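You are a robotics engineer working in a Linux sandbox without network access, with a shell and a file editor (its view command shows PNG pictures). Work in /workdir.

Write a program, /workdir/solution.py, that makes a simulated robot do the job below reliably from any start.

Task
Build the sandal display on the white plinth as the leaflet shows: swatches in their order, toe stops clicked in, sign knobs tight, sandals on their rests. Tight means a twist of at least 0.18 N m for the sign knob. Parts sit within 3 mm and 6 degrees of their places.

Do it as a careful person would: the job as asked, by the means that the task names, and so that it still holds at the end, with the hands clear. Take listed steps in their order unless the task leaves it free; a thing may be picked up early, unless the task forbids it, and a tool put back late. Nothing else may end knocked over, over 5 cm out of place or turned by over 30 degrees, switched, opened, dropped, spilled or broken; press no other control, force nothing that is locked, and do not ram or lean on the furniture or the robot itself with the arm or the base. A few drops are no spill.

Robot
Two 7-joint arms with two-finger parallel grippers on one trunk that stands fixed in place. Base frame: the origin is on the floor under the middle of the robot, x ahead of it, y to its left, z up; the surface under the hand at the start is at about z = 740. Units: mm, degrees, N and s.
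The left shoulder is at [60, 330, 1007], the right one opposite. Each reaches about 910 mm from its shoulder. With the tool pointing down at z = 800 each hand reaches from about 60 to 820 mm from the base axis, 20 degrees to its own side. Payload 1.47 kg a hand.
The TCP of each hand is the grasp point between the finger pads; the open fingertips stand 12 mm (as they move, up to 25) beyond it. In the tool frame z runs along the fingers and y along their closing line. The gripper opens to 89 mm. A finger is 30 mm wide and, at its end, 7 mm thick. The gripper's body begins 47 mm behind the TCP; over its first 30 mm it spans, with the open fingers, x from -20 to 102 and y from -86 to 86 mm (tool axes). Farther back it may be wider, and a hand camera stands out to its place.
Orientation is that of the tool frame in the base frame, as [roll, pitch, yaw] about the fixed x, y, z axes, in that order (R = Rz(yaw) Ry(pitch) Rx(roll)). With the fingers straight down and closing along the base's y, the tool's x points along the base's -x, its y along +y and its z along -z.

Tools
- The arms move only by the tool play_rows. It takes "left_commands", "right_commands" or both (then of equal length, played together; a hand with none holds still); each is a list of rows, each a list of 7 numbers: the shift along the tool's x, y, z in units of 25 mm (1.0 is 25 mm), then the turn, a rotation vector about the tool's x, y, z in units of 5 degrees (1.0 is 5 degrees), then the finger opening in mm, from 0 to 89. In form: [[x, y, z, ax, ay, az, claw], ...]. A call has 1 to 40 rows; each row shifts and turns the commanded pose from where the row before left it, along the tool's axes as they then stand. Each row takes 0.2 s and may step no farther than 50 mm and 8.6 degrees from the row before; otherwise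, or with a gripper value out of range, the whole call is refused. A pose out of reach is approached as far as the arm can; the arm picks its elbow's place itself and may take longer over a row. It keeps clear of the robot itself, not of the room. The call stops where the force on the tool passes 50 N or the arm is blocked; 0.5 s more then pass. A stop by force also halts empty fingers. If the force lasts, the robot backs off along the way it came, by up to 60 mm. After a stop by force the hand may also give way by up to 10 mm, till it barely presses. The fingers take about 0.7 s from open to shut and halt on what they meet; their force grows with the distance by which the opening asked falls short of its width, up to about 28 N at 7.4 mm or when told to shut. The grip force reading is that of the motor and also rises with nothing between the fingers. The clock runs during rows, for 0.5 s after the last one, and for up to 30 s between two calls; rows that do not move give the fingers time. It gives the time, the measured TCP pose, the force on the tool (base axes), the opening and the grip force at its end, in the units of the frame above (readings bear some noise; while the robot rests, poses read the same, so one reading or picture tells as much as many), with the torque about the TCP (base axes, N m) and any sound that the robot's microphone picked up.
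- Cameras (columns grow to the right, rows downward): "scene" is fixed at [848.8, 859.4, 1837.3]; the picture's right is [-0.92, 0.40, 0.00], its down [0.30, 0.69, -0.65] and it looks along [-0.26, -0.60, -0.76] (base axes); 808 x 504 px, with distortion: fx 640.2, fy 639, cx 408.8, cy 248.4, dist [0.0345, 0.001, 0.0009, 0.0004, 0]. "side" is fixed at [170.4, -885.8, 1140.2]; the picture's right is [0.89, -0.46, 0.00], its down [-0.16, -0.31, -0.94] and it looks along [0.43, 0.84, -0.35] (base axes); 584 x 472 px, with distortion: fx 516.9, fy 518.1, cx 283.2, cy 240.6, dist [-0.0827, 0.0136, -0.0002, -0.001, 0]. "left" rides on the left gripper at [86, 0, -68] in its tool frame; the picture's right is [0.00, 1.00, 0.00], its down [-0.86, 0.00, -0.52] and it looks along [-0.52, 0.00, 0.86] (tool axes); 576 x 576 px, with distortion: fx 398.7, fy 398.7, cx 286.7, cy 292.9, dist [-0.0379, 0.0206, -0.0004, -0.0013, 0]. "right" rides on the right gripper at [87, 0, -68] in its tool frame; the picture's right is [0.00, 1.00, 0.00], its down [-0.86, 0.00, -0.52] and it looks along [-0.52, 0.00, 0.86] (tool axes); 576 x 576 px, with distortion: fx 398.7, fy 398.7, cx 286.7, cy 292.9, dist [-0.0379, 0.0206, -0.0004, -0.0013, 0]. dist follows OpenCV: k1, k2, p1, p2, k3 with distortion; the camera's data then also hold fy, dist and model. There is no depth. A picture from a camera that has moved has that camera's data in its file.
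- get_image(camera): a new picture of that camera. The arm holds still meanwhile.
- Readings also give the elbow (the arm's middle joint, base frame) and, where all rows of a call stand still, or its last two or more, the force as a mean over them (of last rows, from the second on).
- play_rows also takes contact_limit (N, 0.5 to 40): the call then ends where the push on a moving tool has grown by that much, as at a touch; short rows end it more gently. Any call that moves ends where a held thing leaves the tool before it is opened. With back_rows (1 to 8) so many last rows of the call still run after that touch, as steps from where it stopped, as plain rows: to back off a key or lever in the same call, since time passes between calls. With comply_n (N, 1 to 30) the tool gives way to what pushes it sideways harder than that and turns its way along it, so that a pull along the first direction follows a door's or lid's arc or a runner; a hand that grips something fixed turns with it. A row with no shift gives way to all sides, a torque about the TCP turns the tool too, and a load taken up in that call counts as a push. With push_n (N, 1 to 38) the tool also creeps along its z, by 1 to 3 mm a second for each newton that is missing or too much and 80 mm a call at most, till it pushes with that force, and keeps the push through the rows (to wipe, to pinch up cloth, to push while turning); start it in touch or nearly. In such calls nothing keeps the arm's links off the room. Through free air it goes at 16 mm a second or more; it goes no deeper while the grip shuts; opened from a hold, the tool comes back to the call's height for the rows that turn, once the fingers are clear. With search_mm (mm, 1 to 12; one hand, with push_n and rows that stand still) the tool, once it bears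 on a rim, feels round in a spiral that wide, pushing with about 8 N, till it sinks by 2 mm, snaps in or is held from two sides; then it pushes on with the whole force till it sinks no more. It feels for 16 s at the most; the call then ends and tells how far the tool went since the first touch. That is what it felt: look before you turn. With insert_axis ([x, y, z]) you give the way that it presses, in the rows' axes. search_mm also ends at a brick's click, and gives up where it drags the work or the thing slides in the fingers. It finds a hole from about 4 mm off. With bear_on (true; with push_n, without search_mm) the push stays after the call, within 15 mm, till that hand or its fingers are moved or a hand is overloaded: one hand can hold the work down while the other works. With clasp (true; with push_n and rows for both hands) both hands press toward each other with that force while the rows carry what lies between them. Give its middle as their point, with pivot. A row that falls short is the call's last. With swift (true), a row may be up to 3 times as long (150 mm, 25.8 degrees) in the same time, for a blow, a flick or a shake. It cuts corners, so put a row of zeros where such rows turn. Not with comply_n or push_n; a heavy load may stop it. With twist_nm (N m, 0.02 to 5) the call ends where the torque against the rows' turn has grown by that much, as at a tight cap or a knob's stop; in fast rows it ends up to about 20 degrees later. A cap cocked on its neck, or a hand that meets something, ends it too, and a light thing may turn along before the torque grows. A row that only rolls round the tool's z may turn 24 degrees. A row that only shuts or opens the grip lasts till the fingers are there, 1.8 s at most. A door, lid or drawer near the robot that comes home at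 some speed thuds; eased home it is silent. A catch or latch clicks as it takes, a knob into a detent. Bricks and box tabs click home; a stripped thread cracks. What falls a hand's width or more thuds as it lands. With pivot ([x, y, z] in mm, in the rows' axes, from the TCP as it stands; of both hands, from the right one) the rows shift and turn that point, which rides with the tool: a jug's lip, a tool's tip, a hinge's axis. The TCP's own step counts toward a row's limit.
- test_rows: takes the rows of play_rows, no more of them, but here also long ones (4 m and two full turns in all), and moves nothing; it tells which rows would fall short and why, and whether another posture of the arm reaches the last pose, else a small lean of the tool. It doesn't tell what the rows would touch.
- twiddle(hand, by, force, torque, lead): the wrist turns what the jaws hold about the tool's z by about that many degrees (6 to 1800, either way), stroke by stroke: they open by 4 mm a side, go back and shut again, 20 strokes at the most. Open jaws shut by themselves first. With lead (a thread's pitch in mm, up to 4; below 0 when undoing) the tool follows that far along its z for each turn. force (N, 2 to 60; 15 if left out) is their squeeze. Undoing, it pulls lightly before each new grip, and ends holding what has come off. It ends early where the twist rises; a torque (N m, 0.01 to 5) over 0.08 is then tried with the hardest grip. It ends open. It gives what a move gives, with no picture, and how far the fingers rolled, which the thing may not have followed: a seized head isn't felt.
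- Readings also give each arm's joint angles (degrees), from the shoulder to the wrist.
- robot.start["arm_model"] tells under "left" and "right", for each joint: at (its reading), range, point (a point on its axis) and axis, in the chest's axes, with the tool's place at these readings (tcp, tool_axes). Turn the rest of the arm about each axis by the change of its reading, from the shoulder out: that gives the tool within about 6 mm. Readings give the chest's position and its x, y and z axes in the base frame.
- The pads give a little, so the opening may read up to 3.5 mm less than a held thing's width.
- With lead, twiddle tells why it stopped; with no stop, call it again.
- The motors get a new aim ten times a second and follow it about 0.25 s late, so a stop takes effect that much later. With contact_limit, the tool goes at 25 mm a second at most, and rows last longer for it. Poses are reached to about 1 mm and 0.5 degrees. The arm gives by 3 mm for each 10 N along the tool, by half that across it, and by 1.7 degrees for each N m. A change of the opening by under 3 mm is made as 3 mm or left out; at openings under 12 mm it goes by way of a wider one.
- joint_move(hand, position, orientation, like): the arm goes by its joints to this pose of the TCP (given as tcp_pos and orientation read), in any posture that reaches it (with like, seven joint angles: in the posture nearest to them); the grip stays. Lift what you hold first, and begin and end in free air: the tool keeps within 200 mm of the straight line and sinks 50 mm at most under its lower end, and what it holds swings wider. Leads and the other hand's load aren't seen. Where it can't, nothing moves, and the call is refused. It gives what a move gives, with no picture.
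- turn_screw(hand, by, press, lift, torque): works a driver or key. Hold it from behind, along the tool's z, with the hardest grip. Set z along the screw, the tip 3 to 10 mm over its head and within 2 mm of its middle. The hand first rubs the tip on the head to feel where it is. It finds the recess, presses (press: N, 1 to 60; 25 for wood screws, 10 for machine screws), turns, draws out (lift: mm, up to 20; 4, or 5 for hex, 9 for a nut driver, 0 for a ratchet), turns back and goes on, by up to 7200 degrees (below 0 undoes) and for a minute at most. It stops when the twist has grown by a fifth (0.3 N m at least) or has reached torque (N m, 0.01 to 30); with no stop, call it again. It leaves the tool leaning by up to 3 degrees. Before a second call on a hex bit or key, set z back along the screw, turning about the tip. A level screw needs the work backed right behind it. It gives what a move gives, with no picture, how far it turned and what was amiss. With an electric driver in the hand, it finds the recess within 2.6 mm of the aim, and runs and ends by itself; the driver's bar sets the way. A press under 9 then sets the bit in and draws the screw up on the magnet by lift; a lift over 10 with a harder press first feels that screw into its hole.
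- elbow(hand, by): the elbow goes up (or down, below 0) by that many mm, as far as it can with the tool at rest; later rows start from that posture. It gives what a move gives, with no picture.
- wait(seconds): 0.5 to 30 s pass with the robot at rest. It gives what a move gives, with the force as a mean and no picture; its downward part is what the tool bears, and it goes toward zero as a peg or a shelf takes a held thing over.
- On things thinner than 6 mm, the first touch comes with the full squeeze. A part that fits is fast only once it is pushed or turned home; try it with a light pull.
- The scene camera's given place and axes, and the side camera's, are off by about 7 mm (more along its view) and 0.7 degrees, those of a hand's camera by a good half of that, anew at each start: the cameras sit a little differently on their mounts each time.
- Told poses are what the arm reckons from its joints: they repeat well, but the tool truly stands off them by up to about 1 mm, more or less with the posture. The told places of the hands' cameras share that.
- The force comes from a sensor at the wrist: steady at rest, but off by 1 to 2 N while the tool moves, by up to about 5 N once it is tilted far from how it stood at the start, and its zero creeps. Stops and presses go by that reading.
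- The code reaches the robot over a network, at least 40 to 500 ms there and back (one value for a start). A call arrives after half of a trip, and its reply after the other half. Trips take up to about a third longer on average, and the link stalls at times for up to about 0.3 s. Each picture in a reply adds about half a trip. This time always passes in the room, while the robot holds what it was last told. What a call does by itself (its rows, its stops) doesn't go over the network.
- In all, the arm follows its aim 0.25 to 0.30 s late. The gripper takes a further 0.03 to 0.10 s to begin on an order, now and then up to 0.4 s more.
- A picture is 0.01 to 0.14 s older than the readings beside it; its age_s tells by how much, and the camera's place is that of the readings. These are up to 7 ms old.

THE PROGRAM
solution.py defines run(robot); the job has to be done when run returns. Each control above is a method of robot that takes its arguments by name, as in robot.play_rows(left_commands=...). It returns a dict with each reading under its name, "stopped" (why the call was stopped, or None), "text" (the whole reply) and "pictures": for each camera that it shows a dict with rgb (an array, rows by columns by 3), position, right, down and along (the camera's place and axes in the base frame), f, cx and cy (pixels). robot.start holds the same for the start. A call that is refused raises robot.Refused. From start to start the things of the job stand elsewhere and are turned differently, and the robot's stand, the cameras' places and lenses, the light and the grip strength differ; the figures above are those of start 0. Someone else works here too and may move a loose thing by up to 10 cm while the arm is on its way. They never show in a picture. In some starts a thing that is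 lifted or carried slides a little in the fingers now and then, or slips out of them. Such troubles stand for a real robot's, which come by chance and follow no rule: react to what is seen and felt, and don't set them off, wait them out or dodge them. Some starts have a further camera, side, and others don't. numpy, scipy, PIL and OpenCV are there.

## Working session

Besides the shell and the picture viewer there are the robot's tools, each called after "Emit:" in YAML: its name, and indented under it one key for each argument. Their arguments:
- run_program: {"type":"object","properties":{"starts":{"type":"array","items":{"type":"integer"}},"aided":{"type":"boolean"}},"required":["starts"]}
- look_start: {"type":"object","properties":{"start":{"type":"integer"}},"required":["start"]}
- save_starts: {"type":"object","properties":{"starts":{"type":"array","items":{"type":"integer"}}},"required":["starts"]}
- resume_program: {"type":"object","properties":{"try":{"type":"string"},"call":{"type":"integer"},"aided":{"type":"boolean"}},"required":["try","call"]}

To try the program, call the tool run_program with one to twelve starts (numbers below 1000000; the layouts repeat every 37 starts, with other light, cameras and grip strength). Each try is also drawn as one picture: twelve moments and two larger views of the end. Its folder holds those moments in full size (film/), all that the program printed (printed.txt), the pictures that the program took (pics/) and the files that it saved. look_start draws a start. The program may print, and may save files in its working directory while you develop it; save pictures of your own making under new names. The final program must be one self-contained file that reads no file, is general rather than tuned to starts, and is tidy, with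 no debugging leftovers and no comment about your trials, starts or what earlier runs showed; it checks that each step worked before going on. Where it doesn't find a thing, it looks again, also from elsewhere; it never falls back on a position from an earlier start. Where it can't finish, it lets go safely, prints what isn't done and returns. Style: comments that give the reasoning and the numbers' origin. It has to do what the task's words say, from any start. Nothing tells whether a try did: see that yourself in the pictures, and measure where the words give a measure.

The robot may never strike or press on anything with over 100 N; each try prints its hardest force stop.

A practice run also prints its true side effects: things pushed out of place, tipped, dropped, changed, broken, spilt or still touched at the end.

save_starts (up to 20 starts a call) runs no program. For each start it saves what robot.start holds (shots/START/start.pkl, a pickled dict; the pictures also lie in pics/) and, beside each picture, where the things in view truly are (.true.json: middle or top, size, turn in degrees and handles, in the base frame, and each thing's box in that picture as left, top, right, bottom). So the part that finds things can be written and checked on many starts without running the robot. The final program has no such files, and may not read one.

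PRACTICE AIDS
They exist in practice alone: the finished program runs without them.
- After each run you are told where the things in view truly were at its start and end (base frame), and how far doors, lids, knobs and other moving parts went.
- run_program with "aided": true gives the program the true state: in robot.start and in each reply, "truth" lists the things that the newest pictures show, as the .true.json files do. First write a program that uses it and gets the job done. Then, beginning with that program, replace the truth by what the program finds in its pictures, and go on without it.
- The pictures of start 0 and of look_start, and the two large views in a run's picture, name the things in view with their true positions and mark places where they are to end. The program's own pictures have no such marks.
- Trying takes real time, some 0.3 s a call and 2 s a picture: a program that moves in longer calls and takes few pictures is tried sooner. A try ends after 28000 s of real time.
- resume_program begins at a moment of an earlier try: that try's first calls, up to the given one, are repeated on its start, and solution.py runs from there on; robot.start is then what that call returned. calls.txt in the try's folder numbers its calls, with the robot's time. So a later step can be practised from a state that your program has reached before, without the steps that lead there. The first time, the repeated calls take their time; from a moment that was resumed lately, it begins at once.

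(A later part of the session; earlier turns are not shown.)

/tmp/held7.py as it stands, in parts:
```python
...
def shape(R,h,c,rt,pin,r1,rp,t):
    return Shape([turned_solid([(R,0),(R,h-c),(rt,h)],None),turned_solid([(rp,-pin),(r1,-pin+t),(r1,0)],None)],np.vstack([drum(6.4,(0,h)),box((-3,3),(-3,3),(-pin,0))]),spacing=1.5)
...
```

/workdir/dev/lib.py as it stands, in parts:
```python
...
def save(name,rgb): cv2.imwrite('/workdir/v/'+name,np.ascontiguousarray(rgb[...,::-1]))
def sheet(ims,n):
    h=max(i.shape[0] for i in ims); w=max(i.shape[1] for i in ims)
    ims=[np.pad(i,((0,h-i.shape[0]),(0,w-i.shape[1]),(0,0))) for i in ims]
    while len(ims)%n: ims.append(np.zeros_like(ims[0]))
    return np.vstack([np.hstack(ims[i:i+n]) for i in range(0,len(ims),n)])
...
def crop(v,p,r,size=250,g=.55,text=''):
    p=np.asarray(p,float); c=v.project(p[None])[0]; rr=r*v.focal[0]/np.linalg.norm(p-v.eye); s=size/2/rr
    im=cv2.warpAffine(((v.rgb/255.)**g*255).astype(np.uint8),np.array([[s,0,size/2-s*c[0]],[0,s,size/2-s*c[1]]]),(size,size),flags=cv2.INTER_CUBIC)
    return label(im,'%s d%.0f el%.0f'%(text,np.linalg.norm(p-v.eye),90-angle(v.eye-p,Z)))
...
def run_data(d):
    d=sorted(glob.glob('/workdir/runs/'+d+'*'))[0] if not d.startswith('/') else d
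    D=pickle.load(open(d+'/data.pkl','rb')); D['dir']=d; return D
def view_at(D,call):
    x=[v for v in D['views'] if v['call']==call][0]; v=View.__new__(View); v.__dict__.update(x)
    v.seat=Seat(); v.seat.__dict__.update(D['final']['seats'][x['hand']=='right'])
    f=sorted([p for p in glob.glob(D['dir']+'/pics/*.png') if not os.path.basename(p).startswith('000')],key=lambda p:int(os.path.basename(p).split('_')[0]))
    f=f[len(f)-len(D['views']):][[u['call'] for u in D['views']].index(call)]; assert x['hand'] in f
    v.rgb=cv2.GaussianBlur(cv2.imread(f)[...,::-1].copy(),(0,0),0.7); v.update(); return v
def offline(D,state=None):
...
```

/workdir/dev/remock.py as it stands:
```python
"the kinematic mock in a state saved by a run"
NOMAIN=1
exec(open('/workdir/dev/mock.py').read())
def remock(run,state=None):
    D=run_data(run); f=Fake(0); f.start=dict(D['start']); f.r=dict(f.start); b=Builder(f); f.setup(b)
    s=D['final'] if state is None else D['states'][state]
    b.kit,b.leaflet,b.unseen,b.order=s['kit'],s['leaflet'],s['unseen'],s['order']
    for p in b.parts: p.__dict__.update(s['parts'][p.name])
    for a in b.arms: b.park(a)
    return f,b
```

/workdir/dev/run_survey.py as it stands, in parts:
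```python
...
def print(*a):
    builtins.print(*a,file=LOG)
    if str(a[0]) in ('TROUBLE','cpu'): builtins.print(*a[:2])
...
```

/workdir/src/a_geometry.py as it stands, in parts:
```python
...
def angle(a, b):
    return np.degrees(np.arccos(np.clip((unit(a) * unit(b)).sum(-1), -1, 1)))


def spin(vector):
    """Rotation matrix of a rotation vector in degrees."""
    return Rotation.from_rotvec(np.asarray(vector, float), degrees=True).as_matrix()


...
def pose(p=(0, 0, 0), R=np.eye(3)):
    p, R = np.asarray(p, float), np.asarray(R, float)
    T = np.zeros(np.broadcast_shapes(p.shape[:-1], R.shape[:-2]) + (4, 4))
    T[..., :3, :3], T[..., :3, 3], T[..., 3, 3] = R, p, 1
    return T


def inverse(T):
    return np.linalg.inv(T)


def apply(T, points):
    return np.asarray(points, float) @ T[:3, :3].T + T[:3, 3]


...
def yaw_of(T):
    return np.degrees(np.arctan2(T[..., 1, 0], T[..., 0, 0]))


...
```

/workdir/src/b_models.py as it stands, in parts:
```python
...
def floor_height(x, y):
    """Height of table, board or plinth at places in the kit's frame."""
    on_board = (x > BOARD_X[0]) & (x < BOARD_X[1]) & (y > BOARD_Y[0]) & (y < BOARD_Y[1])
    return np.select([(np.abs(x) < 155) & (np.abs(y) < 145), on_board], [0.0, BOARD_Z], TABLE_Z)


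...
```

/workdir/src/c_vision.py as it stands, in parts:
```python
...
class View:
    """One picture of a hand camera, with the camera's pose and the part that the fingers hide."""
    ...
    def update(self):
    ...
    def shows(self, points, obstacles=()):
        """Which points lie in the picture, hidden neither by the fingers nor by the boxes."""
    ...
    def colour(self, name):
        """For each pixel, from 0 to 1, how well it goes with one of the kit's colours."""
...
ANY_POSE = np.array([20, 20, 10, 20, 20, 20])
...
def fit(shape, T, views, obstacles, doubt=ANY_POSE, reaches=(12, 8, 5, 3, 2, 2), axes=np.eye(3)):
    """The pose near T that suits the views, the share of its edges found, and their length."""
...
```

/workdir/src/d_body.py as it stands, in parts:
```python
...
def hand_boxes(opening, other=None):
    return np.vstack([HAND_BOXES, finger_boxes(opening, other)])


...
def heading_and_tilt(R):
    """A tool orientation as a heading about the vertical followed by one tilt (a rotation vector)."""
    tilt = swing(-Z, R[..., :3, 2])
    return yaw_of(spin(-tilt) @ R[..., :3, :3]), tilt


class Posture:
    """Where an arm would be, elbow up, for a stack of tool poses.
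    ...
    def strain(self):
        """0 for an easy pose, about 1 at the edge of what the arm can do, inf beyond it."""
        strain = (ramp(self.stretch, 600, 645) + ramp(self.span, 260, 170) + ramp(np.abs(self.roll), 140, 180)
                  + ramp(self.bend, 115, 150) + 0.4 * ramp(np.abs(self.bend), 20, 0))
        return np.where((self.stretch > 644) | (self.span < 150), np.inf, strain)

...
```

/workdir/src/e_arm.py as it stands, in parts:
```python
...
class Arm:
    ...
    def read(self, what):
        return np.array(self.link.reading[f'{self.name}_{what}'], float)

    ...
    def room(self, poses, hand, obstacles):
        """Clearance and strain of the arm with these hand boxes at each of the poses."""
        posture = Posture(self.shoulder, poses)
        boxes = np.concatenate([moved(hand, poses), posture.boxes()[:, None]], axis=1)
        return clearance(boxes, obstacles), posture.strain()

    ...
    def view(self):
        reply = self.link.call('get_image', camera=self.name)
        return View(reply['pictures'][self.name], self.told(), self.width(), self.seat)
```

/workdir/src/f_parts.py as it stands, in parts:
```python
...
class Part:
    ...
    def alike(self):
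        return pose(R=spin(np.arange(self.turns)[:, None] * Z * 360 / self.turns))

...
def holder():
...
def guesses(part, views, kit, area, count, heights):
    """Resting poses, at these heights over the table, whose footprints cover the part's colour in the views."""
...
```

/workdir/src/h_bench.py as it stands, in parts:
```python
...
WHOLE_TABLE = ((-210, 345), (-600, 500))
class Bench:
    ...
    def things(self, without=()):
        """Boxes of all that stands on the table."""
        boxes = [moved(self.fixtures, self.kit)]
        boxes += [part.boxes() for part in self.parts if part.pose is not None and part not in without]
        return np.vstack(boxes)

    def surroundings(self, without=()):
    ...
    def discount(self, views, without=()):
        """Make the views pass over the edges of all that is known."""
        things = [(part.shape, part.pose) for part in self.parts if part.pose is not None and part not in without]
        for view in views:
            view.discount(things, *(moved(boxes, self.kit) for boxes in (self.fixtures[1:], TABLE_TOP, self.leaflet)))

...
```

View /workdir/v/s.png

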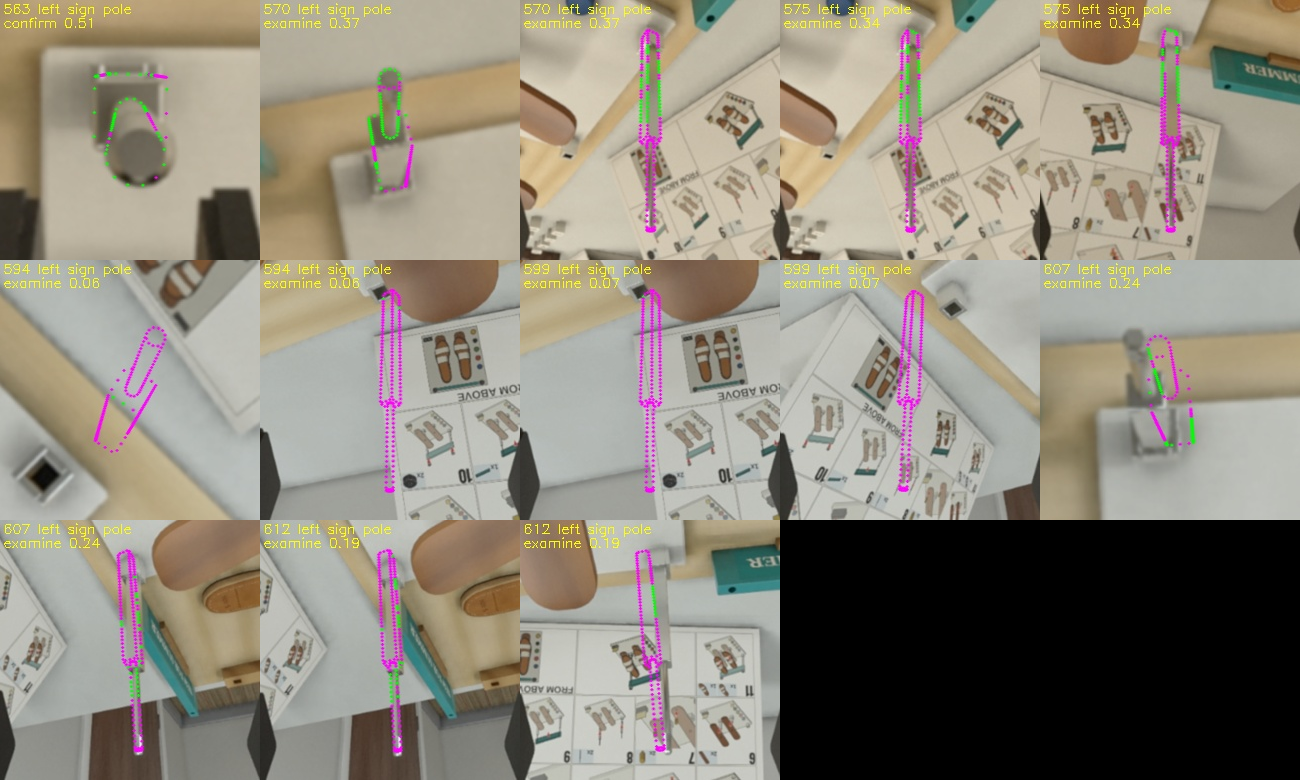

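```bash
cd /workdir; sed -n 30,80p dev/lib.py; cat > /tmp/t2.py <<'EOF'
exec(open('/workdir/dev/remock.py').read())
f,b=remock('032_start285'); p=b.swatches['green']; p.sure=True
print(p.pose, b.leaflet[0,:2])
arm=b.right; ob=b.surroundings([p]); G=p.grips
T=((p.pose@p.alike())[:,None]@np.array([g.tool for g in G]))
t=T.reshape(-1,4,4); P=Posture(arm.shoulder,t); s=P.strain(); ok=np.isfinite(s)&(t[:,2,2]<0.1)
print(ok.sum(),P.stretch.min())
g,_=arm.room(t[ok],hand_boxes(26,34),ob)
hd,tl=heading_and_tilt(t[ok])
for k in np.argsort(-g)[:20]: print(g[k].round(1),P.stretch[ok][k].round(),hd[k].round(),tl[k].round(),t[ok][k][:3,3].round())
EOF
python /tmp/t2.py
```

```text
def load_run(d):
    D=pickle.load(open(d+'/data.pkl','rb')); seats={}; V=[]
    for x in D['views']:
        v=View.__new__(View); v.__dict__.update(x)
        s=seats.setdefault(x['hand'],Seat()); s.__dict__.update(x['seat']); v.seat=s; v.update(); V.append(v)
    T={}
    for v in V:
        for t in v.truth or []: T.setdefault((t['name'],tuple(np.round(np.array(t['centre'])/8))),t)
    return D['kit'],V,list(T.values())
RUNS=sorted(glob.glob('/workdir/runs/021_*')+glob.glob('/workdir/runs/023_*'))
def crop(v,p,r,size=250,g=.55,text=''):
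    p=np.asarray(p,float); c=v.project(p[None])[0]; rr=r*v.focal[0]/np.linalg.norm(p-v.eye); s=size/2/rr
    im=cv2.warpAffine(((v.rgb/255.)**g*255).astype(np.uint8),np.array([[s,0,size/2-s*c[0]],[0,s,size/2-s*c[1]]]),(size,size),flags=cv2.INTER_CUBIC)
    return label(im,'%s d%.0f el%.0f'%(text,np.linalg.norm(p-v.eye),90-angle(v.eye-p,Z)))
def nearest(V,p,n=3): return sorted([v for v in V if v.shows(np.asarray(p,float)[None])[0]],key=lambda v:np.linalg.norm(v.eye-p))[:n]

def log(*a): pass
def trace(*a): pass
def keep(*a): pass
def show(*a): pass
def truth_error(*a): return ''
def run_data(d):
    d=sorted(glob.glob('/workdir/runs/'+d+'*'))[0] if not d.startswith('/') else d
    D=pickle.load(open(d+'/data.pkl','rb')); D['dir']=d; return D
def view_at(D,call):
    x=[v for v in D['views'] if v['call']==call][0]; v=View.__new__(View); v.__dict__.update(x)
    v.seat=Seat(); v.seat.__dict__.update(D['final']['seats'][x['hand']=='right'])
    f=sorted([p for p in glob.glob(D['dir']+'/pics/*.png') if not os.path.basename(p).startswith('000')],key=lambda p:int(os.path.basename(p).split('_')[0]))
    f=f[len(f)-len(D['views']):][[u['call'] for u in D['views']].index(call)]; assert x['hand'] in f
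    v.rgb=cv2.GaussianBlur(cv2.imread(f)[...,::-1].copy(),(0,0),0.7); v.update(); return v
def offline(D,state=None):
    "a Builder in a saved state, with no robot behind it"
    class R: start=dict(D['start']); Refused=Exception
    b=Builder(R); s=D['final'] if state is None else D['states'][state]
    b.kit,b.leaflet,b.unseen,b.order=s['kit'],s['leaflet'],s['unseen'],s['order']
    for a,x in zip(b.arms,s['seats']): a.seat.__dict__.update(x)
    for p in b.parts: p.__dict__.update(s['parts'][p.name])
    return b
[[  -0.07    0.47    0.88  880.72]
 [  -0.04   -0.88    0.47 -344.78]
 [   1.      0.      0.08  751.86]
 [   0.      0.      0.      1.  ]] [[389.99 -49.46  72.42]
 [ 80.   217.   156.  ]]
614 582.8365864182042
0.6 617.0 21.0 [ 37. -48.   0.] [ 872. -355.  771.]
-0.4 619.0 21.0 [ 37. -48.   0.] [ 875. -354.  771.]
-1.6 620.0 21.0 [ 37. -48.   0.] [ 876. -353.  771.]
-4.2 641.0 13.0 [ 47. -44.   0.] [ 879. -357.  769.]
-4.4 639.0 13.0 [ 47. -44.   0.] [ 877. -358.  769.]
-4.6 638.0 13.0 [ 47. -44.   0.] [ 875. -360.  769.]
-4.8 621.0 21.0 [ 37. -48.   0.] [ 876. -352.  765.]
-5.0 620.0 21.0 [ 37. -48.   0.] [ 874. -352.  765.]
-5.2 618.0 21.0 [ 37. -48.   0.] [ 872. -354.  765.]
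-5.5 615.0 21.0 [ 37. -48.   0.] [ 869. -356.  765.]
-6.5 634.0 -149.0 [-31. -36.   0.] [ 879. -326.  770.]
-6.6 632.0 -149.0 [-31. -36.   0.] [ 878. -327.  770.]
-8.7 632.0 22.0 [ 34. -38.   0.] [ 877. -354.  774.]
-8.9 643.0 30.0 [-18. -29.   0.] [ 881. -330.  774.]
-8.9 643.0 -150.0 [-18. -29.   0.] [ 881. -330.  774.]
-8.9 628.0 22.0 [ 34. -38.   0.] [ 871. -355.  768.]
-8.9 641.0 -150.0 [-18. -29.   0.] [ 880. -331.  774.]
-8.9 641.0 30.0 [-18. -29.   0.] [ 880. -331.  774.]
-9.4 640.0 13.0 [ 47. -44.   0.] [ 878. -355.  764.]
-9.5 639.0 13.0 [ 47. -44.   0.] [ 876. -355.  764.]
```

```bash
cd /workdir; cat > /tmp/t3.py <<'EOF'
exec(open('/workdir/dev/lib.py').read())
D=run_data('032_start284'); b=offline(D); p=np.array([369,-324,761.])
V=[view_at(D,v['call']) for v in D['views'] if v['call']<312 and v['hand']=='right']
V=[v for v in V if v.shows(p[None])[0]]; V.sort(key=lambda v:np.linalg.norm(v.eye-p))
T=pose(p,spin(Z*99))@pose(-b.holder.shape.middle)
ims=[]
for v in V[:8]:
    ims.append(crop(v,p,55,text=str(v.call)))
    w=View.__new__(View); w.__dict__.update(v.__dict__); w.rgb=np.dstack([v.colour('black')*255]*3).astype(np.uint8)
    ims.append(crop(w,p,55,g=1,text='%.2f'%fit(b.holder.shape,T,[v],b.things())[1]))
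save('a.png',sheet(ims,4))
print([t for v in V for t in v.truth if 'holder' in t['name']][0])
EOF
python /tmp/t3.py
```

```text
{'name': 'ticket holder', 'centre': [369.0, -324.0, 761.0], 'size': [50.0, 24.0, 26.0], 'yaw': 9.0, 'tilt': 19, 'foot_top_z': [739.0, 782.0]}
```

View /workdir/v/a.png

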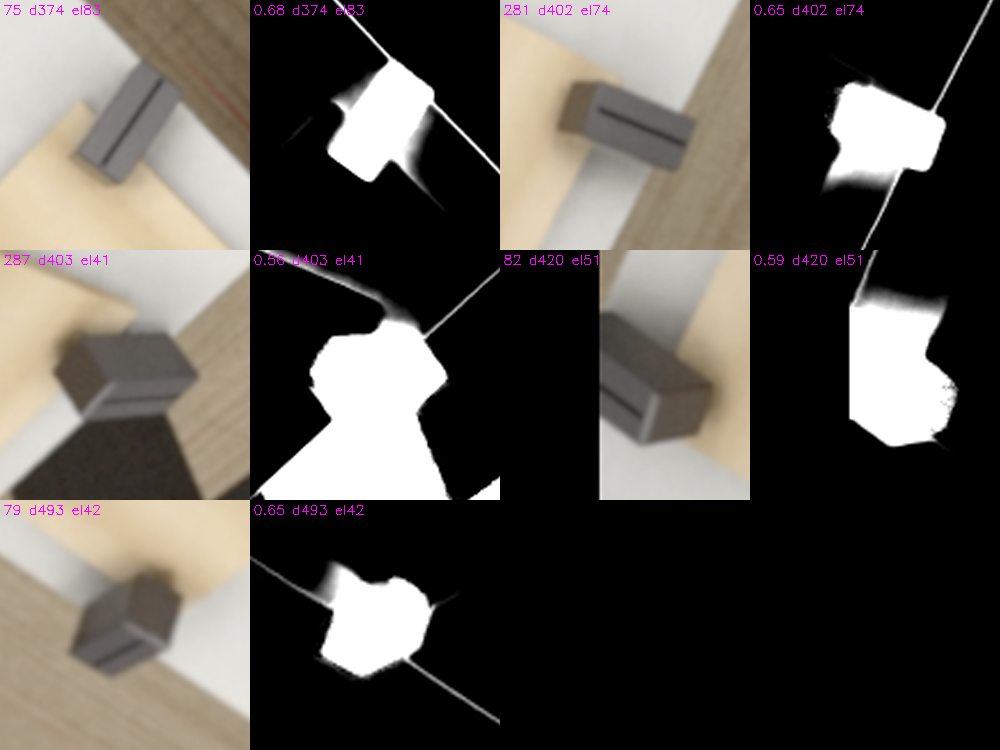

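```bash
cd /workdir; cat > /tmp/t4.py <<'EOF'
exec(open('/workdir/dev/lib.py').read())
D=run_data('032_start284'); b=offline(D,1); p=np.array([369,-324,761.]); part=b.holder
print([v['call'] for v in D['views']])
for name,calls,fallen in (('survey',range(0,86),False),('search',range(277,296),True)):
    V=[view_at(D,v['call']) for v in D['views'] if v['call'] in calls]
    if fallen: b.discount(V)
    things=b.things([q for q in b.parts if q.colour=='black' and not fallen])
    G=guesses(part,V,b.kit,WHOLE_TABLE,8,(0,18,36) if fallen else (0,))
    near=[(k,T) for k,T in enumerate(G) if np.linalg.norm(apply(T,part.shape.middle)-p)<25]
    print(name,len(V),len(G),len(near))
    for k,T in near[:12]:
        point=apply(T,part.shape.middle)
        nv=sorted((view for view in V if view.shows(point[None])[0]),key=lambda view: np.linalg.norm(view.eye - point))[:4]
        F,share,length=fit(part.shape,T,nv,things,ANY_POSE if fallen else (20,20,3,12,12,20),(7,7,3))
        low=apply(inverse(b.kit)@F,part.shape.vertices); over=(low[:,2]-floor_height(low[:,0],low[:,1])).min()
        print(k,(point-p).round(),round(yaw_of(T)),round(angle(T[:3,2],Z)),'->',(apply(F,part.shape.middle)-p).round(1),round(angle(F[:3,2],Z)),round(share,2),round(length),round(over,1),len(nv))
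EOF
python /tmp/t4.py
```

```text
[5, 8, 11, 15, 18, 26, 29, 33, 36, 39, 42, 47, 50, 53, 57, 60, 69, 72, 75, 79, 82, 85, 88, 91, 94, 98, 102, 108, 118, 122, 126, 130, 136, 143, 146, 149, 152, 156, 163, 173, 179, 183, 187, 196, 205, 211, 222, 226, 233, 242, 246, 249, 252, 256, 259, 263, 266, 269, 273, 276, 281, 284, 287, 292, 295, 298, 301, 304, 308, 311, 314, 317, 320, 324, 327, 330, 333, 336, 340, 343, 348, 351, 354, 359, 362, 365, 368, 371, 375, 378]
survey 22 160 29
0 [-0.  2. -9.] -170 90 -> [-1.  -0.4 -6. ] 95 0.29 532 -3.6 3
1 [-0.  2. -9.] -170 90 -> [-0.9 -0.6 -5.3] 86 0.33 395 -2.6 3
2 [-0.  2. -8.] 90 0 -> [-0.6  0.9 -6.9] 1 0.36 618 -8.1 3
3 [-12.  -1.   4.] 0 90 -> [-9.2 -3.1  2.2] 92 0.16 259 -2.7 2
4 [-12.  -1.   4.] 90 90 -> [-11.1  -2.9   3.9] 94 0.2 348 -0.4 2
5 [-12.  -1.   4.] -180 90 -> [-10.1  -2.4   3.1] 87 0.15 332 -1.1 2
6 [-12.  -1.   4.] -90 90 -> [-11.5  -2.3   4.9] 86 0.22 290 0.2 2
15 [-3.  2. -8.] 135 0 -> [-3.4  3.7 -7.6] 5 0.16 576 -6.5 3
16 [-3.  2. -9.] -170 90 -> [-4.4  4.1 -6.7] 90 0.17 434 -3.2 3
17 [-3.  2. -9.] -170 90 -> [-4.1  4.2 -6.5] 91 0.17 393 -3.1 3
18 [-9. -1.  4.] 45 90 -> [-9.  -0.2  0.8] 87 0.17 197 -11.9 2
19 [-9. -1.  4.] 135 90 -> [-7.   4.4  2.8] 94 0.16 317 -10.8 2
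search 5 480 40
0 [-6. -4. -9.] -170 90 -> [-1.5  0.  -8. ] 88 0.12 565 -8.1 3
1 [-6. -4. -9.] -170 90 -> [-1.6 -2.  -7.9] 79 0.13 475 -9.7 3
2 [-6.  5. -9.] -170 90 -> [-6.2  1.8 -9.9] 103 0.1 377 -7.1 3
3 [-6.  5. -9.] -170 90 -> [ -7.2   2.1 -13.2] 92 0.09 374 -14.4 3
4 [-6. -4. -8.] 90 0 -> [ 0.5 -1.7 -4.8] 9 0.2 587 -3.8 3
5 [-6.  5. -8.] 135 0 -> [-5.7  4.4 -7.1] 8 0.09 627 -8.0 3
7 [-12.  -1.   4.] 0 90 -> [-9.6 -0.   5.3] 78 0.09 420 -1.1 2
8 [-12.  -1.   4.] 90 90 -> [-7.7 -0.9  5.2] 78 0.14 457 -5.8 2
9 [-12.  -1.   4.] -180 90 -> [-8.9  0.   5.8] 103 0.1 353 -0.4 2
10 [-12.  -1.   4.] -90 90 -> [-7.9 -0.9  6. ] 86 0.12 322 -0.1 2
21 [ 3.  5. -9.] -170 90 -> [  2.3   8.7 -14.3] 85 0.08 421 -15.5 3
22 [ 3.  5. -9.] -170 90 -> [ -4.4  10.  -15.2] 91 0.08 315 -18.6 3
```

```bash
cd /workdir; for r in 281 283 293 294 272 277; do echo $r $(grep "=====" runs/032_start$r/log.txt | awk '{printf "%s:%d ", prev, $1-last; last=$1; prev=$4}'); done; awk '/===== 14/{p=1} /===== 17/{p=0} p' runs/032_start272/log.txt | cut -c1-200 | grep -v "test_rows" | awk '/touch/{n++; if(n>4&&n%6) next} !/touch/{n=0} {print}' | head -120
```

```text
281 :0 0:93 1:30 2:28 3:23 4:27 5:24 6:31 7:27 8:26 9:22 10:19 11:22 12:48 13:49 14:34 15:32 16:25 17:113 18:225 19:28
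283 :0 0:110 1:38 2:31 3:27 4:25 5:26 6:52 7:23 8:21 9:20 10:21 11:114 12:57 13:54 14:28 15:28 16:26 17:105 18:89 19:27
293 :0 0:91 1:60 2:27 3:24 4:27 5:35 6:52 7:34 8:21 9:23 10:21 11:22 12:50 13:60 14:27 15:34 16:29 17:126 18:146 19:25
294 :0 0:91 1:26 2:51 3:28 4:30 5:26 6:58 7:30 8:21 9:20 10:20 11:25 12:51 13:54 14:29 15:31 16:28 17:190 18:214 19:24
272 :0 0:91 1:30 2:101 3:72 4:36 5:84 6:30 7:29 8:20 9:19 10:22 11:18 12:67 13:56 14:140 15:40 16:31 17:204 18:647 19:26
277 :0 0:92 1:23 2:31 3:25 4:52 5:76 6:30 7:21 8:47 9:21 10:26 11:25 12:47 13:48 14:28 15:26 16:32 17:153 18:120 19:25
 675 1015 ===== 14 left sign pole
 682 1023 plinth 0.72 [ 0.4 -0.2  0. ] -0.05
 682 1023 miss left sign pole 299.2 -14.2 0.0 {err [-0.2  0.2 -0.2] tilt 0/0 yaw -0/90}
 683 1023 plan left sign pole left 4.9 grip 12 [-12.7   0.  132. ] 30 open 28.0 headings -15 8 way True
 688 1034 confirm left sign pole 0.58 221.0 [0.1 1.1 0. ] [0.4 0.1 0.2]
 691 1039 gripped left sign pole 12.0 12 {err [ 0.   0.6 -0.2] tilt 0/0 yaw 0/90}
 695 1044 in hand left sign pole 0.29 0.33 346 sunk -2.2 1.1 {err [ 0.3 -3.8 19.9] tilt 0/7 yaw 0/92} {err [ 0.3 -4.2 22.1] tilt 1/7 yaw 0/92}
 700 1050   touch 26.6 of 27 [ 0.6  1.2 26.6] [ 0.2  2.6 -0.8]
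 705 1055   touch 26.0 of 27 [ 2.7  1.3 26. ] [-0.2  3.1 -1. ]
 710 1061   touch 21.4 of 27 [ 0.7  1.8 21.4] [0.1 4.1 1.8]
 712 1080     > play_rows  ['the left tool went since the first touch: [0.3, 0.3, -0.2]']
 712 1080   seated 20.8 [ 1.   1.8 20.8] [-0.5  2.1  8. ]
 714 1081 in hand left sign pole 0.2 0.35 417 sunk -3.0 2.5 {err [ 1.  -4.6 20.8] tilt 1/8 yaw -1/92} {err [ 0.9 -5.1 23.8] tilt 2/8 yaw -1/92}
 719 1087   touch 28.0 of 27 [ 0.5  0.2 28. ] [-0.2  3.6 -0.7]
 723 1092   touch 25.3 of 27 [ 2.2  0.8 25.3] [-0.4  4.  -0.9]
 728 1097   touch 21.7 of 27 [-0.2  1.7 21.7] [0.6 3.  0. ]
 730 1116     > play_rows  ['the left tool went since the first touch: [0.8, 0.0, -0.2]']
 730 1116   seated 21.2 [ 1.1  1.2 21.2] [-0.4  2.1  8.5]
 732 1117 in hand left sign pole 0.2 0.3 267 sunk -2.6 -1.6 {err [ 1. -4. 20.] tilt 1/8 yaw -1/93} {err [ 1.  -4.3 22.6] tilt 2/8 yaw -1/93}
 736 1122   touch 22.2 of 27 [-0.6  0.2 22.2] [-0.2  3.4  1.1]
 738 1141     > play_rows  ['the left tool went since the first touch: [0.1, -0.6, -0.4]']
 738 1141   seated 20.9 [ 0.2 -0.5 20.9] [0.9 2.2 7.4]
 739 1142 TROUBLE the left sign pole does not go into its place
 743 1146 in hand left sign pole 0.27 0.26 337 sunk -4.6 -0.3 {err [ 3.6 -3.8 20.2] tilt 1/10 yaw -0/93} {err [ 3.5 -4.1 24.9] tilt 1/10 yaw -0/93}
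 748 1152   touch 16.8 of 18.0 [ 0.9  2.5 16.8] [-0.1  0.1 -0.2]
 749 1154   give 13.7 [ 2.1  2.6 13.7]
 751 1172     > play_rows  ['the left tool went since the first touch: [-0.8, -0.7, -0.5]']
 751 1172   seated 12.7 [ 1.3  2.2 12.7] [2.4 1.  7.2]
 753 1174 in hand left sign pole 0.18 0.3 268 sunk 7.5 -3.0 {err [-0.1 -0.2 -7.3] tilt 1/13 yaw 0/90} {err [  0.1   0.1 -14.7] tilt 4/13 yaw 0/90}
 755 1177   touch 12.5 of 18.0 [-0.7 -0.4 12.5] [-0.1  0.5  0.7]
 757 1195     > play_rows  ['the left tool went since the first touch: [-0.9, -0.5, -1.0]']
 757 1195   seated 11.4 [-0.4 -0.4 11.4] [1.2 0.8 6.6]
 759 1196 in hand left sign pole 0.15 0.2 291 sunk -1.2 3.2 {err [ 0.4  0.2 -7.6] tilt 1/16 yaw -0/90} {err [ 0.4  0.1 -6.4] tilt 2/16 yaw -0/90}
 764 1202   touch 12.2 of 18.0 [-0.3  0.4 12.2] [-0.1  0.2 -0.4]
 766 1221     > play_rows  ['the left tool went since the first touch: [0.0, -0.2, -1.5]']
 766 1221   seated 9.3 [0.6 0.8 9.3] [0.3 0.5 7.1]
 767 1222 could not put back
 779 1236 search left sign pole [(0.25, array([ 20., 249.,   3.])), (0.23, array([-38., 257.,   4.])), (0.21, array([ 37., 249.,   8.])), (0.21, array([140., 324.,  -9.]))]
 792 1263 search left sign pole [(0.46, array([138., 430.,  42.])), (0.33, array([147., 346.,   2.])), (0.27, array([-36., 258.,  -2.])), (0.27, array([ -5., 257.,   2.]))]
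 798 1282 examine left sign pole [('left sign pole', 0.4, 73)]
 798 1282 doubles [-43. -66.]
 798 1282 located left sign pole (array([137.6, 431. ,  41.5]), 73.1, 28.0, '{err [-0.6  1.1 -1.3] tilt 73/73 yaw 28/0}')
 798 1282 miss left sign pole 318.9 -61.3 73.9 {err [-0.6  1.1 -1.3] tilt 73/73 yaw 28/0}
 799 1282 plan left sign pole left 14.5 grip 12 [-24.    0.  129.3] 78 open 28.0 headings 11 -16 way True
 802 1287 confirm left sign pole 0.56 861.77 [-0.  -0.2  0.3] [-0.2  0.2 -0.1]
 805 1292 gripped left sign pole 12.3 12 {err [-0.5  0.9 -1.3] tilt 73/73 yaw 28/0}
 809 1297 in hand left sign pole 0.59 0.61 779 sunk 0.6 -0.2 {err [-0.   0.2  1.3] tilt 0/1 yaw 0/-1} {err [-0.1  0.1  0.7] tilt 1/1 yaw 0/-1}
 811 1300   touch 20.8 of 27 [ 0.1 -0.1 20.8] [ 0.4  0.8 -0.3]
 812 1302   seated 1.5 [ 0.3 -0.5  1.5] [0.9 0.6 0.4]
 815 1305 confirm left sign pole 0.56 791.01 [-0.2 -1.   0.2] [ 0.   0.2 -0.2]
 815 1305 miss left sign pole 1.1 0.1 0.3 {err [-0.7  0.1  0.2] tilt 0/0 yaw -0/-1}
 815 1305 ===== 15 right sign pole
 818 1310     > elbow  ['left hand out of reach, approached as far as the arm can: row 1']
 826 1312 plinth 0.77 [ 0.2 -0.7 -0. ] 0.0
 826 1312 miss right sign pole 299.2 -13.7 0.0 {err [-0.6  0.2  0.5] tilt 0/0 yaw -0/90}
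 828 1318 untwist left [  76.  -18. -104.   88.  163.  -88.  -98.] 40.0
 834 1326 plan right sign pole right 7.6 grip 12 [-12.7   0.  132. ] 30 open 28.0 headings -2 -14 way True
 837 1331 confirm right sign pole 0.55 215.58 [ 1.1 -1.4 -0. ] [-0.5 -0.4 -0.1]
 842 1338 gripped right sign pole 12.0 12 {err [-0.2 -0.4  0.5] tilt 1/0 yaw -0/90}
 846 1343 in hand right sign pole 0.6 0.56 250 sunk 9.2 -0.9 {err [-0.2  0.8  0. ] tilt 0/0 yaw 0/90} {err [-0.   0.6 -9.1] tilt 1/0 yaw 0/90}
 851 1349   touch 21.4 of 27 [ 0.2 -0.2 21.4] [-0.2 -0.9 -1. ]
 852 1351   seated 0.1 [ 0.3 -0.3  0.1] [-1.3 -1.1  2.7]
 855 1354 confirm right sign pole 0.61 222.4 [ 1.2 -1.6 -0. ] [-0.3 -0.5 -0.3]
 855 1354 miss right sign pole 1.1 -0.0 0.7 {err [-0.7 -0.9  0.2] tilt 1/0 yaw -0/90}
 855 1354 ===== 16 sign
 863 1366 examine sign [('sign', 0.79, 1), ('sign', 0.77, 1), ('sign', 0.57, 1)]
 863 1366 doubles [1085.  631.]
 863 1366 located sign (array([158.4, 304.4,  12.3]), 0.9, -0.1, '{err [ 0.1 -0.5 -0.4] tilt 1/0 yaw -0/-90}')
 863 1366 miss sign 340.1 -150.5 0.9 {err [ 0.1 -0.5 -0.4] tilt 1/0 yaw -0/-90}
 864 1366 plan sign left 20.3 grip 14 [-0.   9.4 58. ] 38 open 30.0 headings 115 -108 way True
 868 1372 confirm sign 0.88 1129.61 [0.2 0.8 0.1] [0.3 0.1 0. ]
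 870 1376 gripped sign 14.0 14 {err [ 0.3  0.1 -0.3] tilt 1/0 yaw -0/-90}
 876 1388 in hand sign 0.85 0.85 757 sunk -0.5 -0.5 {err [-1.3 -1.  -0.7] tilt 0/0 yaw -180/91} {err [-1.5 -0.9 -0.2] tilt 1/0 yaw -179/91}
 881 1395   touch 64.9 of 70.5 [-0.6  0.1 64.9] [-0.2  0.5  2.2]
 883 1406     > play_rows stopped in row 4 (left hand): it sank and bears again, or is held from two sides; the commanded pose is now the measured one ['the left tool went since the first touch: [1.9,
 883 1406   seated -1.0 [ 1.9  0.  -1. ] [-0.6  0.7  1.1]
 886 1408 confirm sign 0.88 1112.94 [ 0.1 -0.4  0.2] [-0.4  0.  -0.4]
 886 1408 miss sign 0.3 0.2 0.6 {err [-0.8  0.  -0.7] tilt 0/0 yaw 180/90}
```

```bash
cd /workdir; awk '/===== 17/{p=1} /===== 19/{p=0} p' runs/032_start272/log.txt | cut -c1-200 | grep -v "test_rows" | awk '/touch/{n++; if(n>4&&n%6) next} !/touch/{n=0} /  stroke/{m++; if(m>2&&m%3) next} {print}' | head -120
```

```text
 886 1408 ===== 17 left sign knob
 893 1418 examine left sign knob [('left sign knob', 0.48, 51), ('left sign knob', 0.46, 50)]
 893 1418 located left sign knob (array([-76.9, 447.9, -11.1]), 51.2, -87.2, '')
 893 1418 miss left sign knob 450.1 -217.2 50.7 
 894 1418 plan left sign knob left 2.5 grip 27 [ 6.5  0.  37.4] 15 open 43.0 headings -113 -116 way True
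 897 1426 confirm left sign knob 0.44 276.59 [-0.4  0.1 -0. ] [ 0. -0.  0.]
 899 1430 gripped left sign knob 27.2 27 
 904 1436 in hand left sign knob 0.38 0.39 287 sunk -0.3 -0.1  
 909 1442   touch 0.1 of 0.0 [ 0.1 -0.4  0.1] [-0.1  0.3  0.6]
 909 1442   seated 0.1 [ 0.1 -0.4  0.1] [-0.1  0.3  0.6]
 912 1445 confirm left sign knob 0.53 275.78 [-0.4  0.3 -0.1] [-0.  0.  0.]
 912 1445 miss left sign knob 392.0 -212.0 0.4 
 913 1445 plan left sign knob left 2.3 grip 27 [-6.5  0.  34.4] 15 open 43.0 headings -50 -50 way True
 916 1451 confirm left sign knob 0.53 279.4 [1.8 0.3 0.1] [-0.1  0.1  0.2]
 920 1457 gripped left sign knob 28.0 27 
 924 1462 in hand left sign knob 0.68 0.69 281 sunk -0.3 -0.9  
 924 1462 confirm sign 0.77 1036.08 [ 0.8 -0.1 -0. ] [0.  0.3 0.2]
 929 1468   touch 9.2 of 8.5 [0.6 0.4 9.2] [-0.4  0.7  1.1]
 934 1473   touch 8.8 of 8.5 [ 1.2 -0.2  8.8] [0.  0.  1.2]
 939 1479   touch 9.0 of 8.5 [0.7 1.6 9. ] [-0.1  0.6  1. ]
 942 1482   touch 9.1 of 8.5 [-1.   0.6  9.1] [-0.4  0.5  1.3]
 948 1490   seated 1.1 [-0.8 -0.   1.1] [-0.2  0.3  0.8]
 951 1492 confirm left sign knob 0.58 276.09 [-1.2 -0.1  0.3] [-0.3 -0.3 -0. ]
 951 1492 miss left sign knob 1.3 0.3 0.4 
 954 1496 stroke left 10 64 -64
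 955 1496 confirm left sign knob 0.59 284.91 [0.4 1.  0.1] [ 0. -0. -0.]
 959 1507   stroke 0 128 0.03 [-0.1  0.2  0.1] [1.8 7.9 0. ] False
 967 1522   stroke 128 127 0.03 [-0.2  0.1  0.3] [ 1.9  8.1 -0.3] False
 973 1533   stroke 255 128 0.02 [-0.4  0.   0.6] [ 1.9  8.4 -0.9] False
 994 1571   stroke 638 128 0.04 [-0.5 -0.2  0.5] [ 1.7  6.4 -2.1] False
1013 1605   stroke 1022 127 0.03 [0.1 0.2 0.3] [ 0.8  7.4 -3.3] False
1033 1642   stroke 1405 128 0.02 [0.  0.5 0.2] [ 0.7  7.7 -4.1] False
1056 1681   stroke 1789 128 0.01 [0.2 0.4 0.6] [ 0.9  8.1 -5.6] False
1070 1706     > play_rows stopped in row 17 (left hand): the torque grew by the amount asked; the commanded pose is now the measured one []
1072 1708   ease 127 [11, 13]
1077 1715   stroke 2171 0 -0.01 [0.  0.2 0.6] [ 0.1 -0.  -6.3] True
1087 1729   ease 39 [11, 13, 9, 9, 14, 17, 16, 20, 20, 20, 27, 25]
1090 1733 ===== 18 right sign knob
1098 1743 examine right sign knob [('right sign knob', 0.63, 6), ('right sign knob', 0.61, 7)]
1098 1743 located right sign knob (array([ -78. , -434.3,   -5.3]), 6.1, -12.4, '')
1098 1743 miss right sign knob 438.8 -212.3 6.3 
1099 1743 plan right sign knob right 4.6 grip 27 [-12.6   0.   34.9] 30 open 43.0 headings 3 10 way True
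1102 1750 confirm right sign knob 0.71 253.59 [-0.1 -0.9 -0. ] [ 0.  -0.   0.1]
1107 1757 gripped right sign knob 27.7 27 
1111 1762 in hand right sign knob 0.51 0.53 257 sunk -1.2 -1.4  
1111 1762 confirm sign 0.66 531.87 [-1.8  0.5  0. ] [0.  2.  0.3]
1116 1769   touch 2.7 of 8.5 [ 1.1 -0.7  2.7] [-0.6 -0.9 -1.1]
1117 1770   seated 2.6 [ 0.6 -0.6  2.6] [-0.5 -1.1  0.6]
1126 1781 examine right sign knob [('right sign knob', 0.7, 4)]
1126 1781 located right sign knob (array([ 138.9, -118.2,  207.1]), 4.0, 13.9, '')
1126 1781 miss right sign knob 1.8 -0.3 4.4 
1131 1791 stroke right 30 56 -56
1132 1791 confirm right sign knob 0.65 254.82 [ 0.3 -0.3  0.1] [0. 0. 0.]
1151 1826   stroke 224 112 0.13 [ 0.   2.8 -0.8] [-10.4  19.2  -1.2] False
1165 1848     > play_rows stopped in row 8 (right hand): the torque grew by the amount asked; the commanded pose is now the measured one []
1181 1870   ease 110 [6, 7, 5, 6, 7, 10, 8, 10, 8, 9, 8, 8, 9, 7, 8, 12]
1187 1878   stroke 558 0 -0.02 [-0.6 -0.3 -0.3] [ 0.3 -0.2 -0.9] True
1215 1917   ease 112 [6, 7, 5, 6, 7, 10, 8, 10, 8, 9, 8, 8, 9, 7, 8, 12, 1, 3, 2, 0, 1, 3, 2, 3, 2, 2, 2, -1, 3, 2, 5, 3, 4, 4, 3, 4, 3, 6, 5, 3, 7, 6, 6, 5]
1249 1964   ease 112 [6, 7, 5, 6, 7, 10, 8, 10, 8, 9, 8, 8, 9, 7, 8, 12, 1, 3, 2, 0, 1, 3, 2, 3, 2, 2, 2, -1, 3, 2, 5, 3, 4, 4, 3, 4, 3, 6, 5, 3, 7, 6, 6, 5, 5, 2, 4, 5, 4, 3, 7, 6, 4, 7, 7, 7, 7, 10,
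1283 2011   ease 112 [6, 7, 5, 6, 7, 10, 8, 10, 8, 9, 8, 8, 9, 7, 8, 12, 1, 3, 2, 0, 1, 3, 2, 3, 2, 2, 2, -1, 3, 2, 5, 3, 4, 4, 3, 4, 3, 6, 5, 3, 7, 6, 6, 5, 5, 2, 4, 5, 4, 3, 7, 6, 4, 7, 7, 7, 7, 10,
1290 2020   stroke 893 0 0.0 [-0.6  0.  -0.4] [-0.  -0.5 -2.8] True
1318 2060   ease 112 [6, 7, 5, 6, 7, 10, 8, 10, 8, 9, 8, 8, 9, 7, 8, 12, 1, 3, 2, 0, 1, 3, 2, 3, 2, 2, 2, -1, 3, 2, 5, 3, 4, 4, 3, 4, 3, 6, 5, 3, 7, 6, 6, 5, 5, 2, 4, 5, 4, 3, 7, 6, 4, 7, 7, 7, 7, 10,
1352 2108   ease 112 [6, 7, 5, 6, 7, 10, 8, 10, 8, 9, 8, 8, 9, 7, 8, 12, 1, 3, 2, 0, 1, 3, 2, 3, 2, 2, 2, -1, 3, 2, 5, 3, 4, 4, 3, 4, 3, 6, 5, 3, 7, 6, 6, 5, 5, 2, 4, 5, 4, 3, 7, 6, 4, 7, 7, 7, 7, 10,
1386 2156   ease 112 [6, 7, 5, 6, 7, 10, 8, 10, 8, 9, 8, 8, 9, 7, 8, 12, 1, 3, 2, 0, 1, 3, 2, 3, 2, 2, 2, -1, 3, 2, 5, 3, 4, 4, 3, 4, 3, 6, 5, 3, 7, 6, 6, 5, 5, 2, 4, 5, 4, 3, 7, 6, 4, 7, 7, 7, 7, 10,
1393 2165   stroke 1229 0 0.01 [-0.4  0.2 -0.7] [-0.   0.2 -2.4] True
1421 2205   ease 112 [6, 7, 5, 6, 7, 10, 8, 10, 8, 9, 8, 8, 9, 7, 8, 12, 1, 3, 2, 0, 1, 3, 2, 3, 2, 2, 2, -1, 3, 2, 5, 3, 4, 4, 3, 4, 3, 6, 5, 3, 7, 6, 6, 5, 5, 2, 4, 5, 4, 3, 7, 6, 4, 7, 7, 7, 7, 10,
1456 2255   ease 112 [6, 7, 5, 6, 7, 10, 8, 10, 8, 9, 8, 8, 9, 7, 8, 12, 1, 3, 2, 0, 1, 3, 2, 3, 2, 2, 2, -1, 3, 2, 5, 3, 4, 4, 3, 4, 3, 6, 5, 3, 7, 6, 6, 5, 5, 2, 4, 5, 4, 3, 7, 6, 4, 7, 7, 7, 7, 10,
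1489 2301   ease 112 [6, 7, 5, 6, 7, 10, 8, 10, 8, 9, 8, 8, 9, 7, 8, 12, 1, 3, 2, 0, 1, 3, 2, 3, 2, 2, 2, -1, 3, 2, 5, 3, 4, 4, 3, 4, 3, 6, 5, 3, 7, 6, 6, 5, 5, 2, 4, 5, 4, 3, 7, 6, 4, 7, 7, 7, 7, 10,
1495 2308   stroke 1564 0 0.01 [-0.1 -0.3 -1.1] [-0.4 -0.2 -4.4] True
1523 2349   ease 112 [6, 7, 5, 6, 7, 10, 8, 10, 8, 9, 8, 8, 9, 7, 8, 12, 1, 3, 2, 0, 1, 3, 2, 3, 2, 2, 2, -1, 3, 2, 5, 3, 4, 4, 3, 4, 3, 6, 5, 3, 7, 6, 6, 5, 5, 2, 4, 5, 4, 3, 7, 6, 4, 7, 7, 7, 7, 10,
1558 2400   ease 112 [6, 7, 5, 6, 7, 10, 8, 10, 8, 9, 8, 8, 9, 7, 8, 12, 1, 3, 2, 0, 1, 3, 2, 3, 2, 2, 2, -1, 3, 2, 5, 3, 4, 4, 3, 4, 3, 6, 5, 3, 7, 6, 6, 5, 5, 2, 4, 5, 4, 3, 7, 6, 4, 7, 7, 7, 7, 10,
1591 2448   ease 112 [6, 7, 5, 6, 7, 10, 8, 10, 8, 9, 8, 8, 9, 7, 8, 12, 1, 3, 2, 0, 1, 3, 2, 3, 2, 2, 2, -1, 3, 2, 5, 3, 4, 4, 3, 4, 3, 6, 5, 3, 7, 6, 6, 5, 5, 2, 4, 5, 4, 3, 7, 6, 4, 7, 7, 7, 7, 10,
1598 2457   stroke 1899 0 0.01 [ 0.3 -0.2 -0.5] [-0.4 -0.1 -5.2] True
1625 2496   ease 108 [6, 7, 5, 6, 7, 10, 8, 10, 8, 9, 8, 8, 9, 7, 8, 12, 1, 3, 2, 0, 1, 3, 2, 3, 2, 2, 2, -1, 3, 2, 5, 3, 4, 4, 3, 4, 3, 6, 5, 3, 7, 6, 6, 5, 5, 2, 4, 5, 4, 3, 7, 6, 4, 7, 7, 7, 7, 10,
1657 2542   ease 108 [6, 7, 5, 6, 7, 10, 8, 10, 8, 9, 8, 8, 9, 7, 8, 12, 1, 3, 2, 0, 1, 3, 2, 3, 2, 2, 2, -1, 3, 2, 5, 3, 4, 4, 3, 4, 3, 6, 5, 3, 7, 6, 6, 5, 5, 2, 4, 5, 4, 3, 7, 6, 4, 7, 7, 7, 7, 10,
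1690 2590   ease 111 [6, 7, 5, 6, 7, 10, 8, 10, 8, 9, 8, 8, 9, 7, 8, 12, 1, 3, 2, 0, 1, 3, 2, 3, 2, 2, 2, -1, 3, 2, 5, 3, 4, 4, 3, 4, 3, 6, 5, 3, 7, 6, 6, 5, 5, 2, 4, 5, 4, 3, 7, 6, 4, 7, 7, 7, 7, 10,
1695 2596   stroke 2227 0 0.02 [ 0.8 -0.4 -0.4] [-0.1 -0.2 -6.1] True
1723 2639   ease 111 [6, 7, 5, 6, 7, 10, 8, 10, 8, 9, 8, 8, 9, 7, 8, 12, 1, 3, 2, 0, 1, 3, 2, 3, 2, 2, 2, -1, 3, 2, 5, 3, 4, 4, 3, 4, 3, 6, 5, 3, 7, 6, 6, 5, 5, 2, 4, 5, 4, 3, 7, 6, 4, 7, 7, 7, 7, 10,
1734 2654   ease 23 [6, 7, 5, 6, 7, 10, 8, 10, 8, 9, 8, 8, 9, 7, 8, 12, 1, 3, 2, 0, 1, 3, 2, 3, 2, 2, 2, -1, 3, 2, 5, 3, 4, 4, 3, 4, 3, 6, 5, 3, 7, 6, 6, 5, 5, 2, 4, 5, 4, 3, 7, 6, 4, 7, 7, 7, 7, 10, 
```

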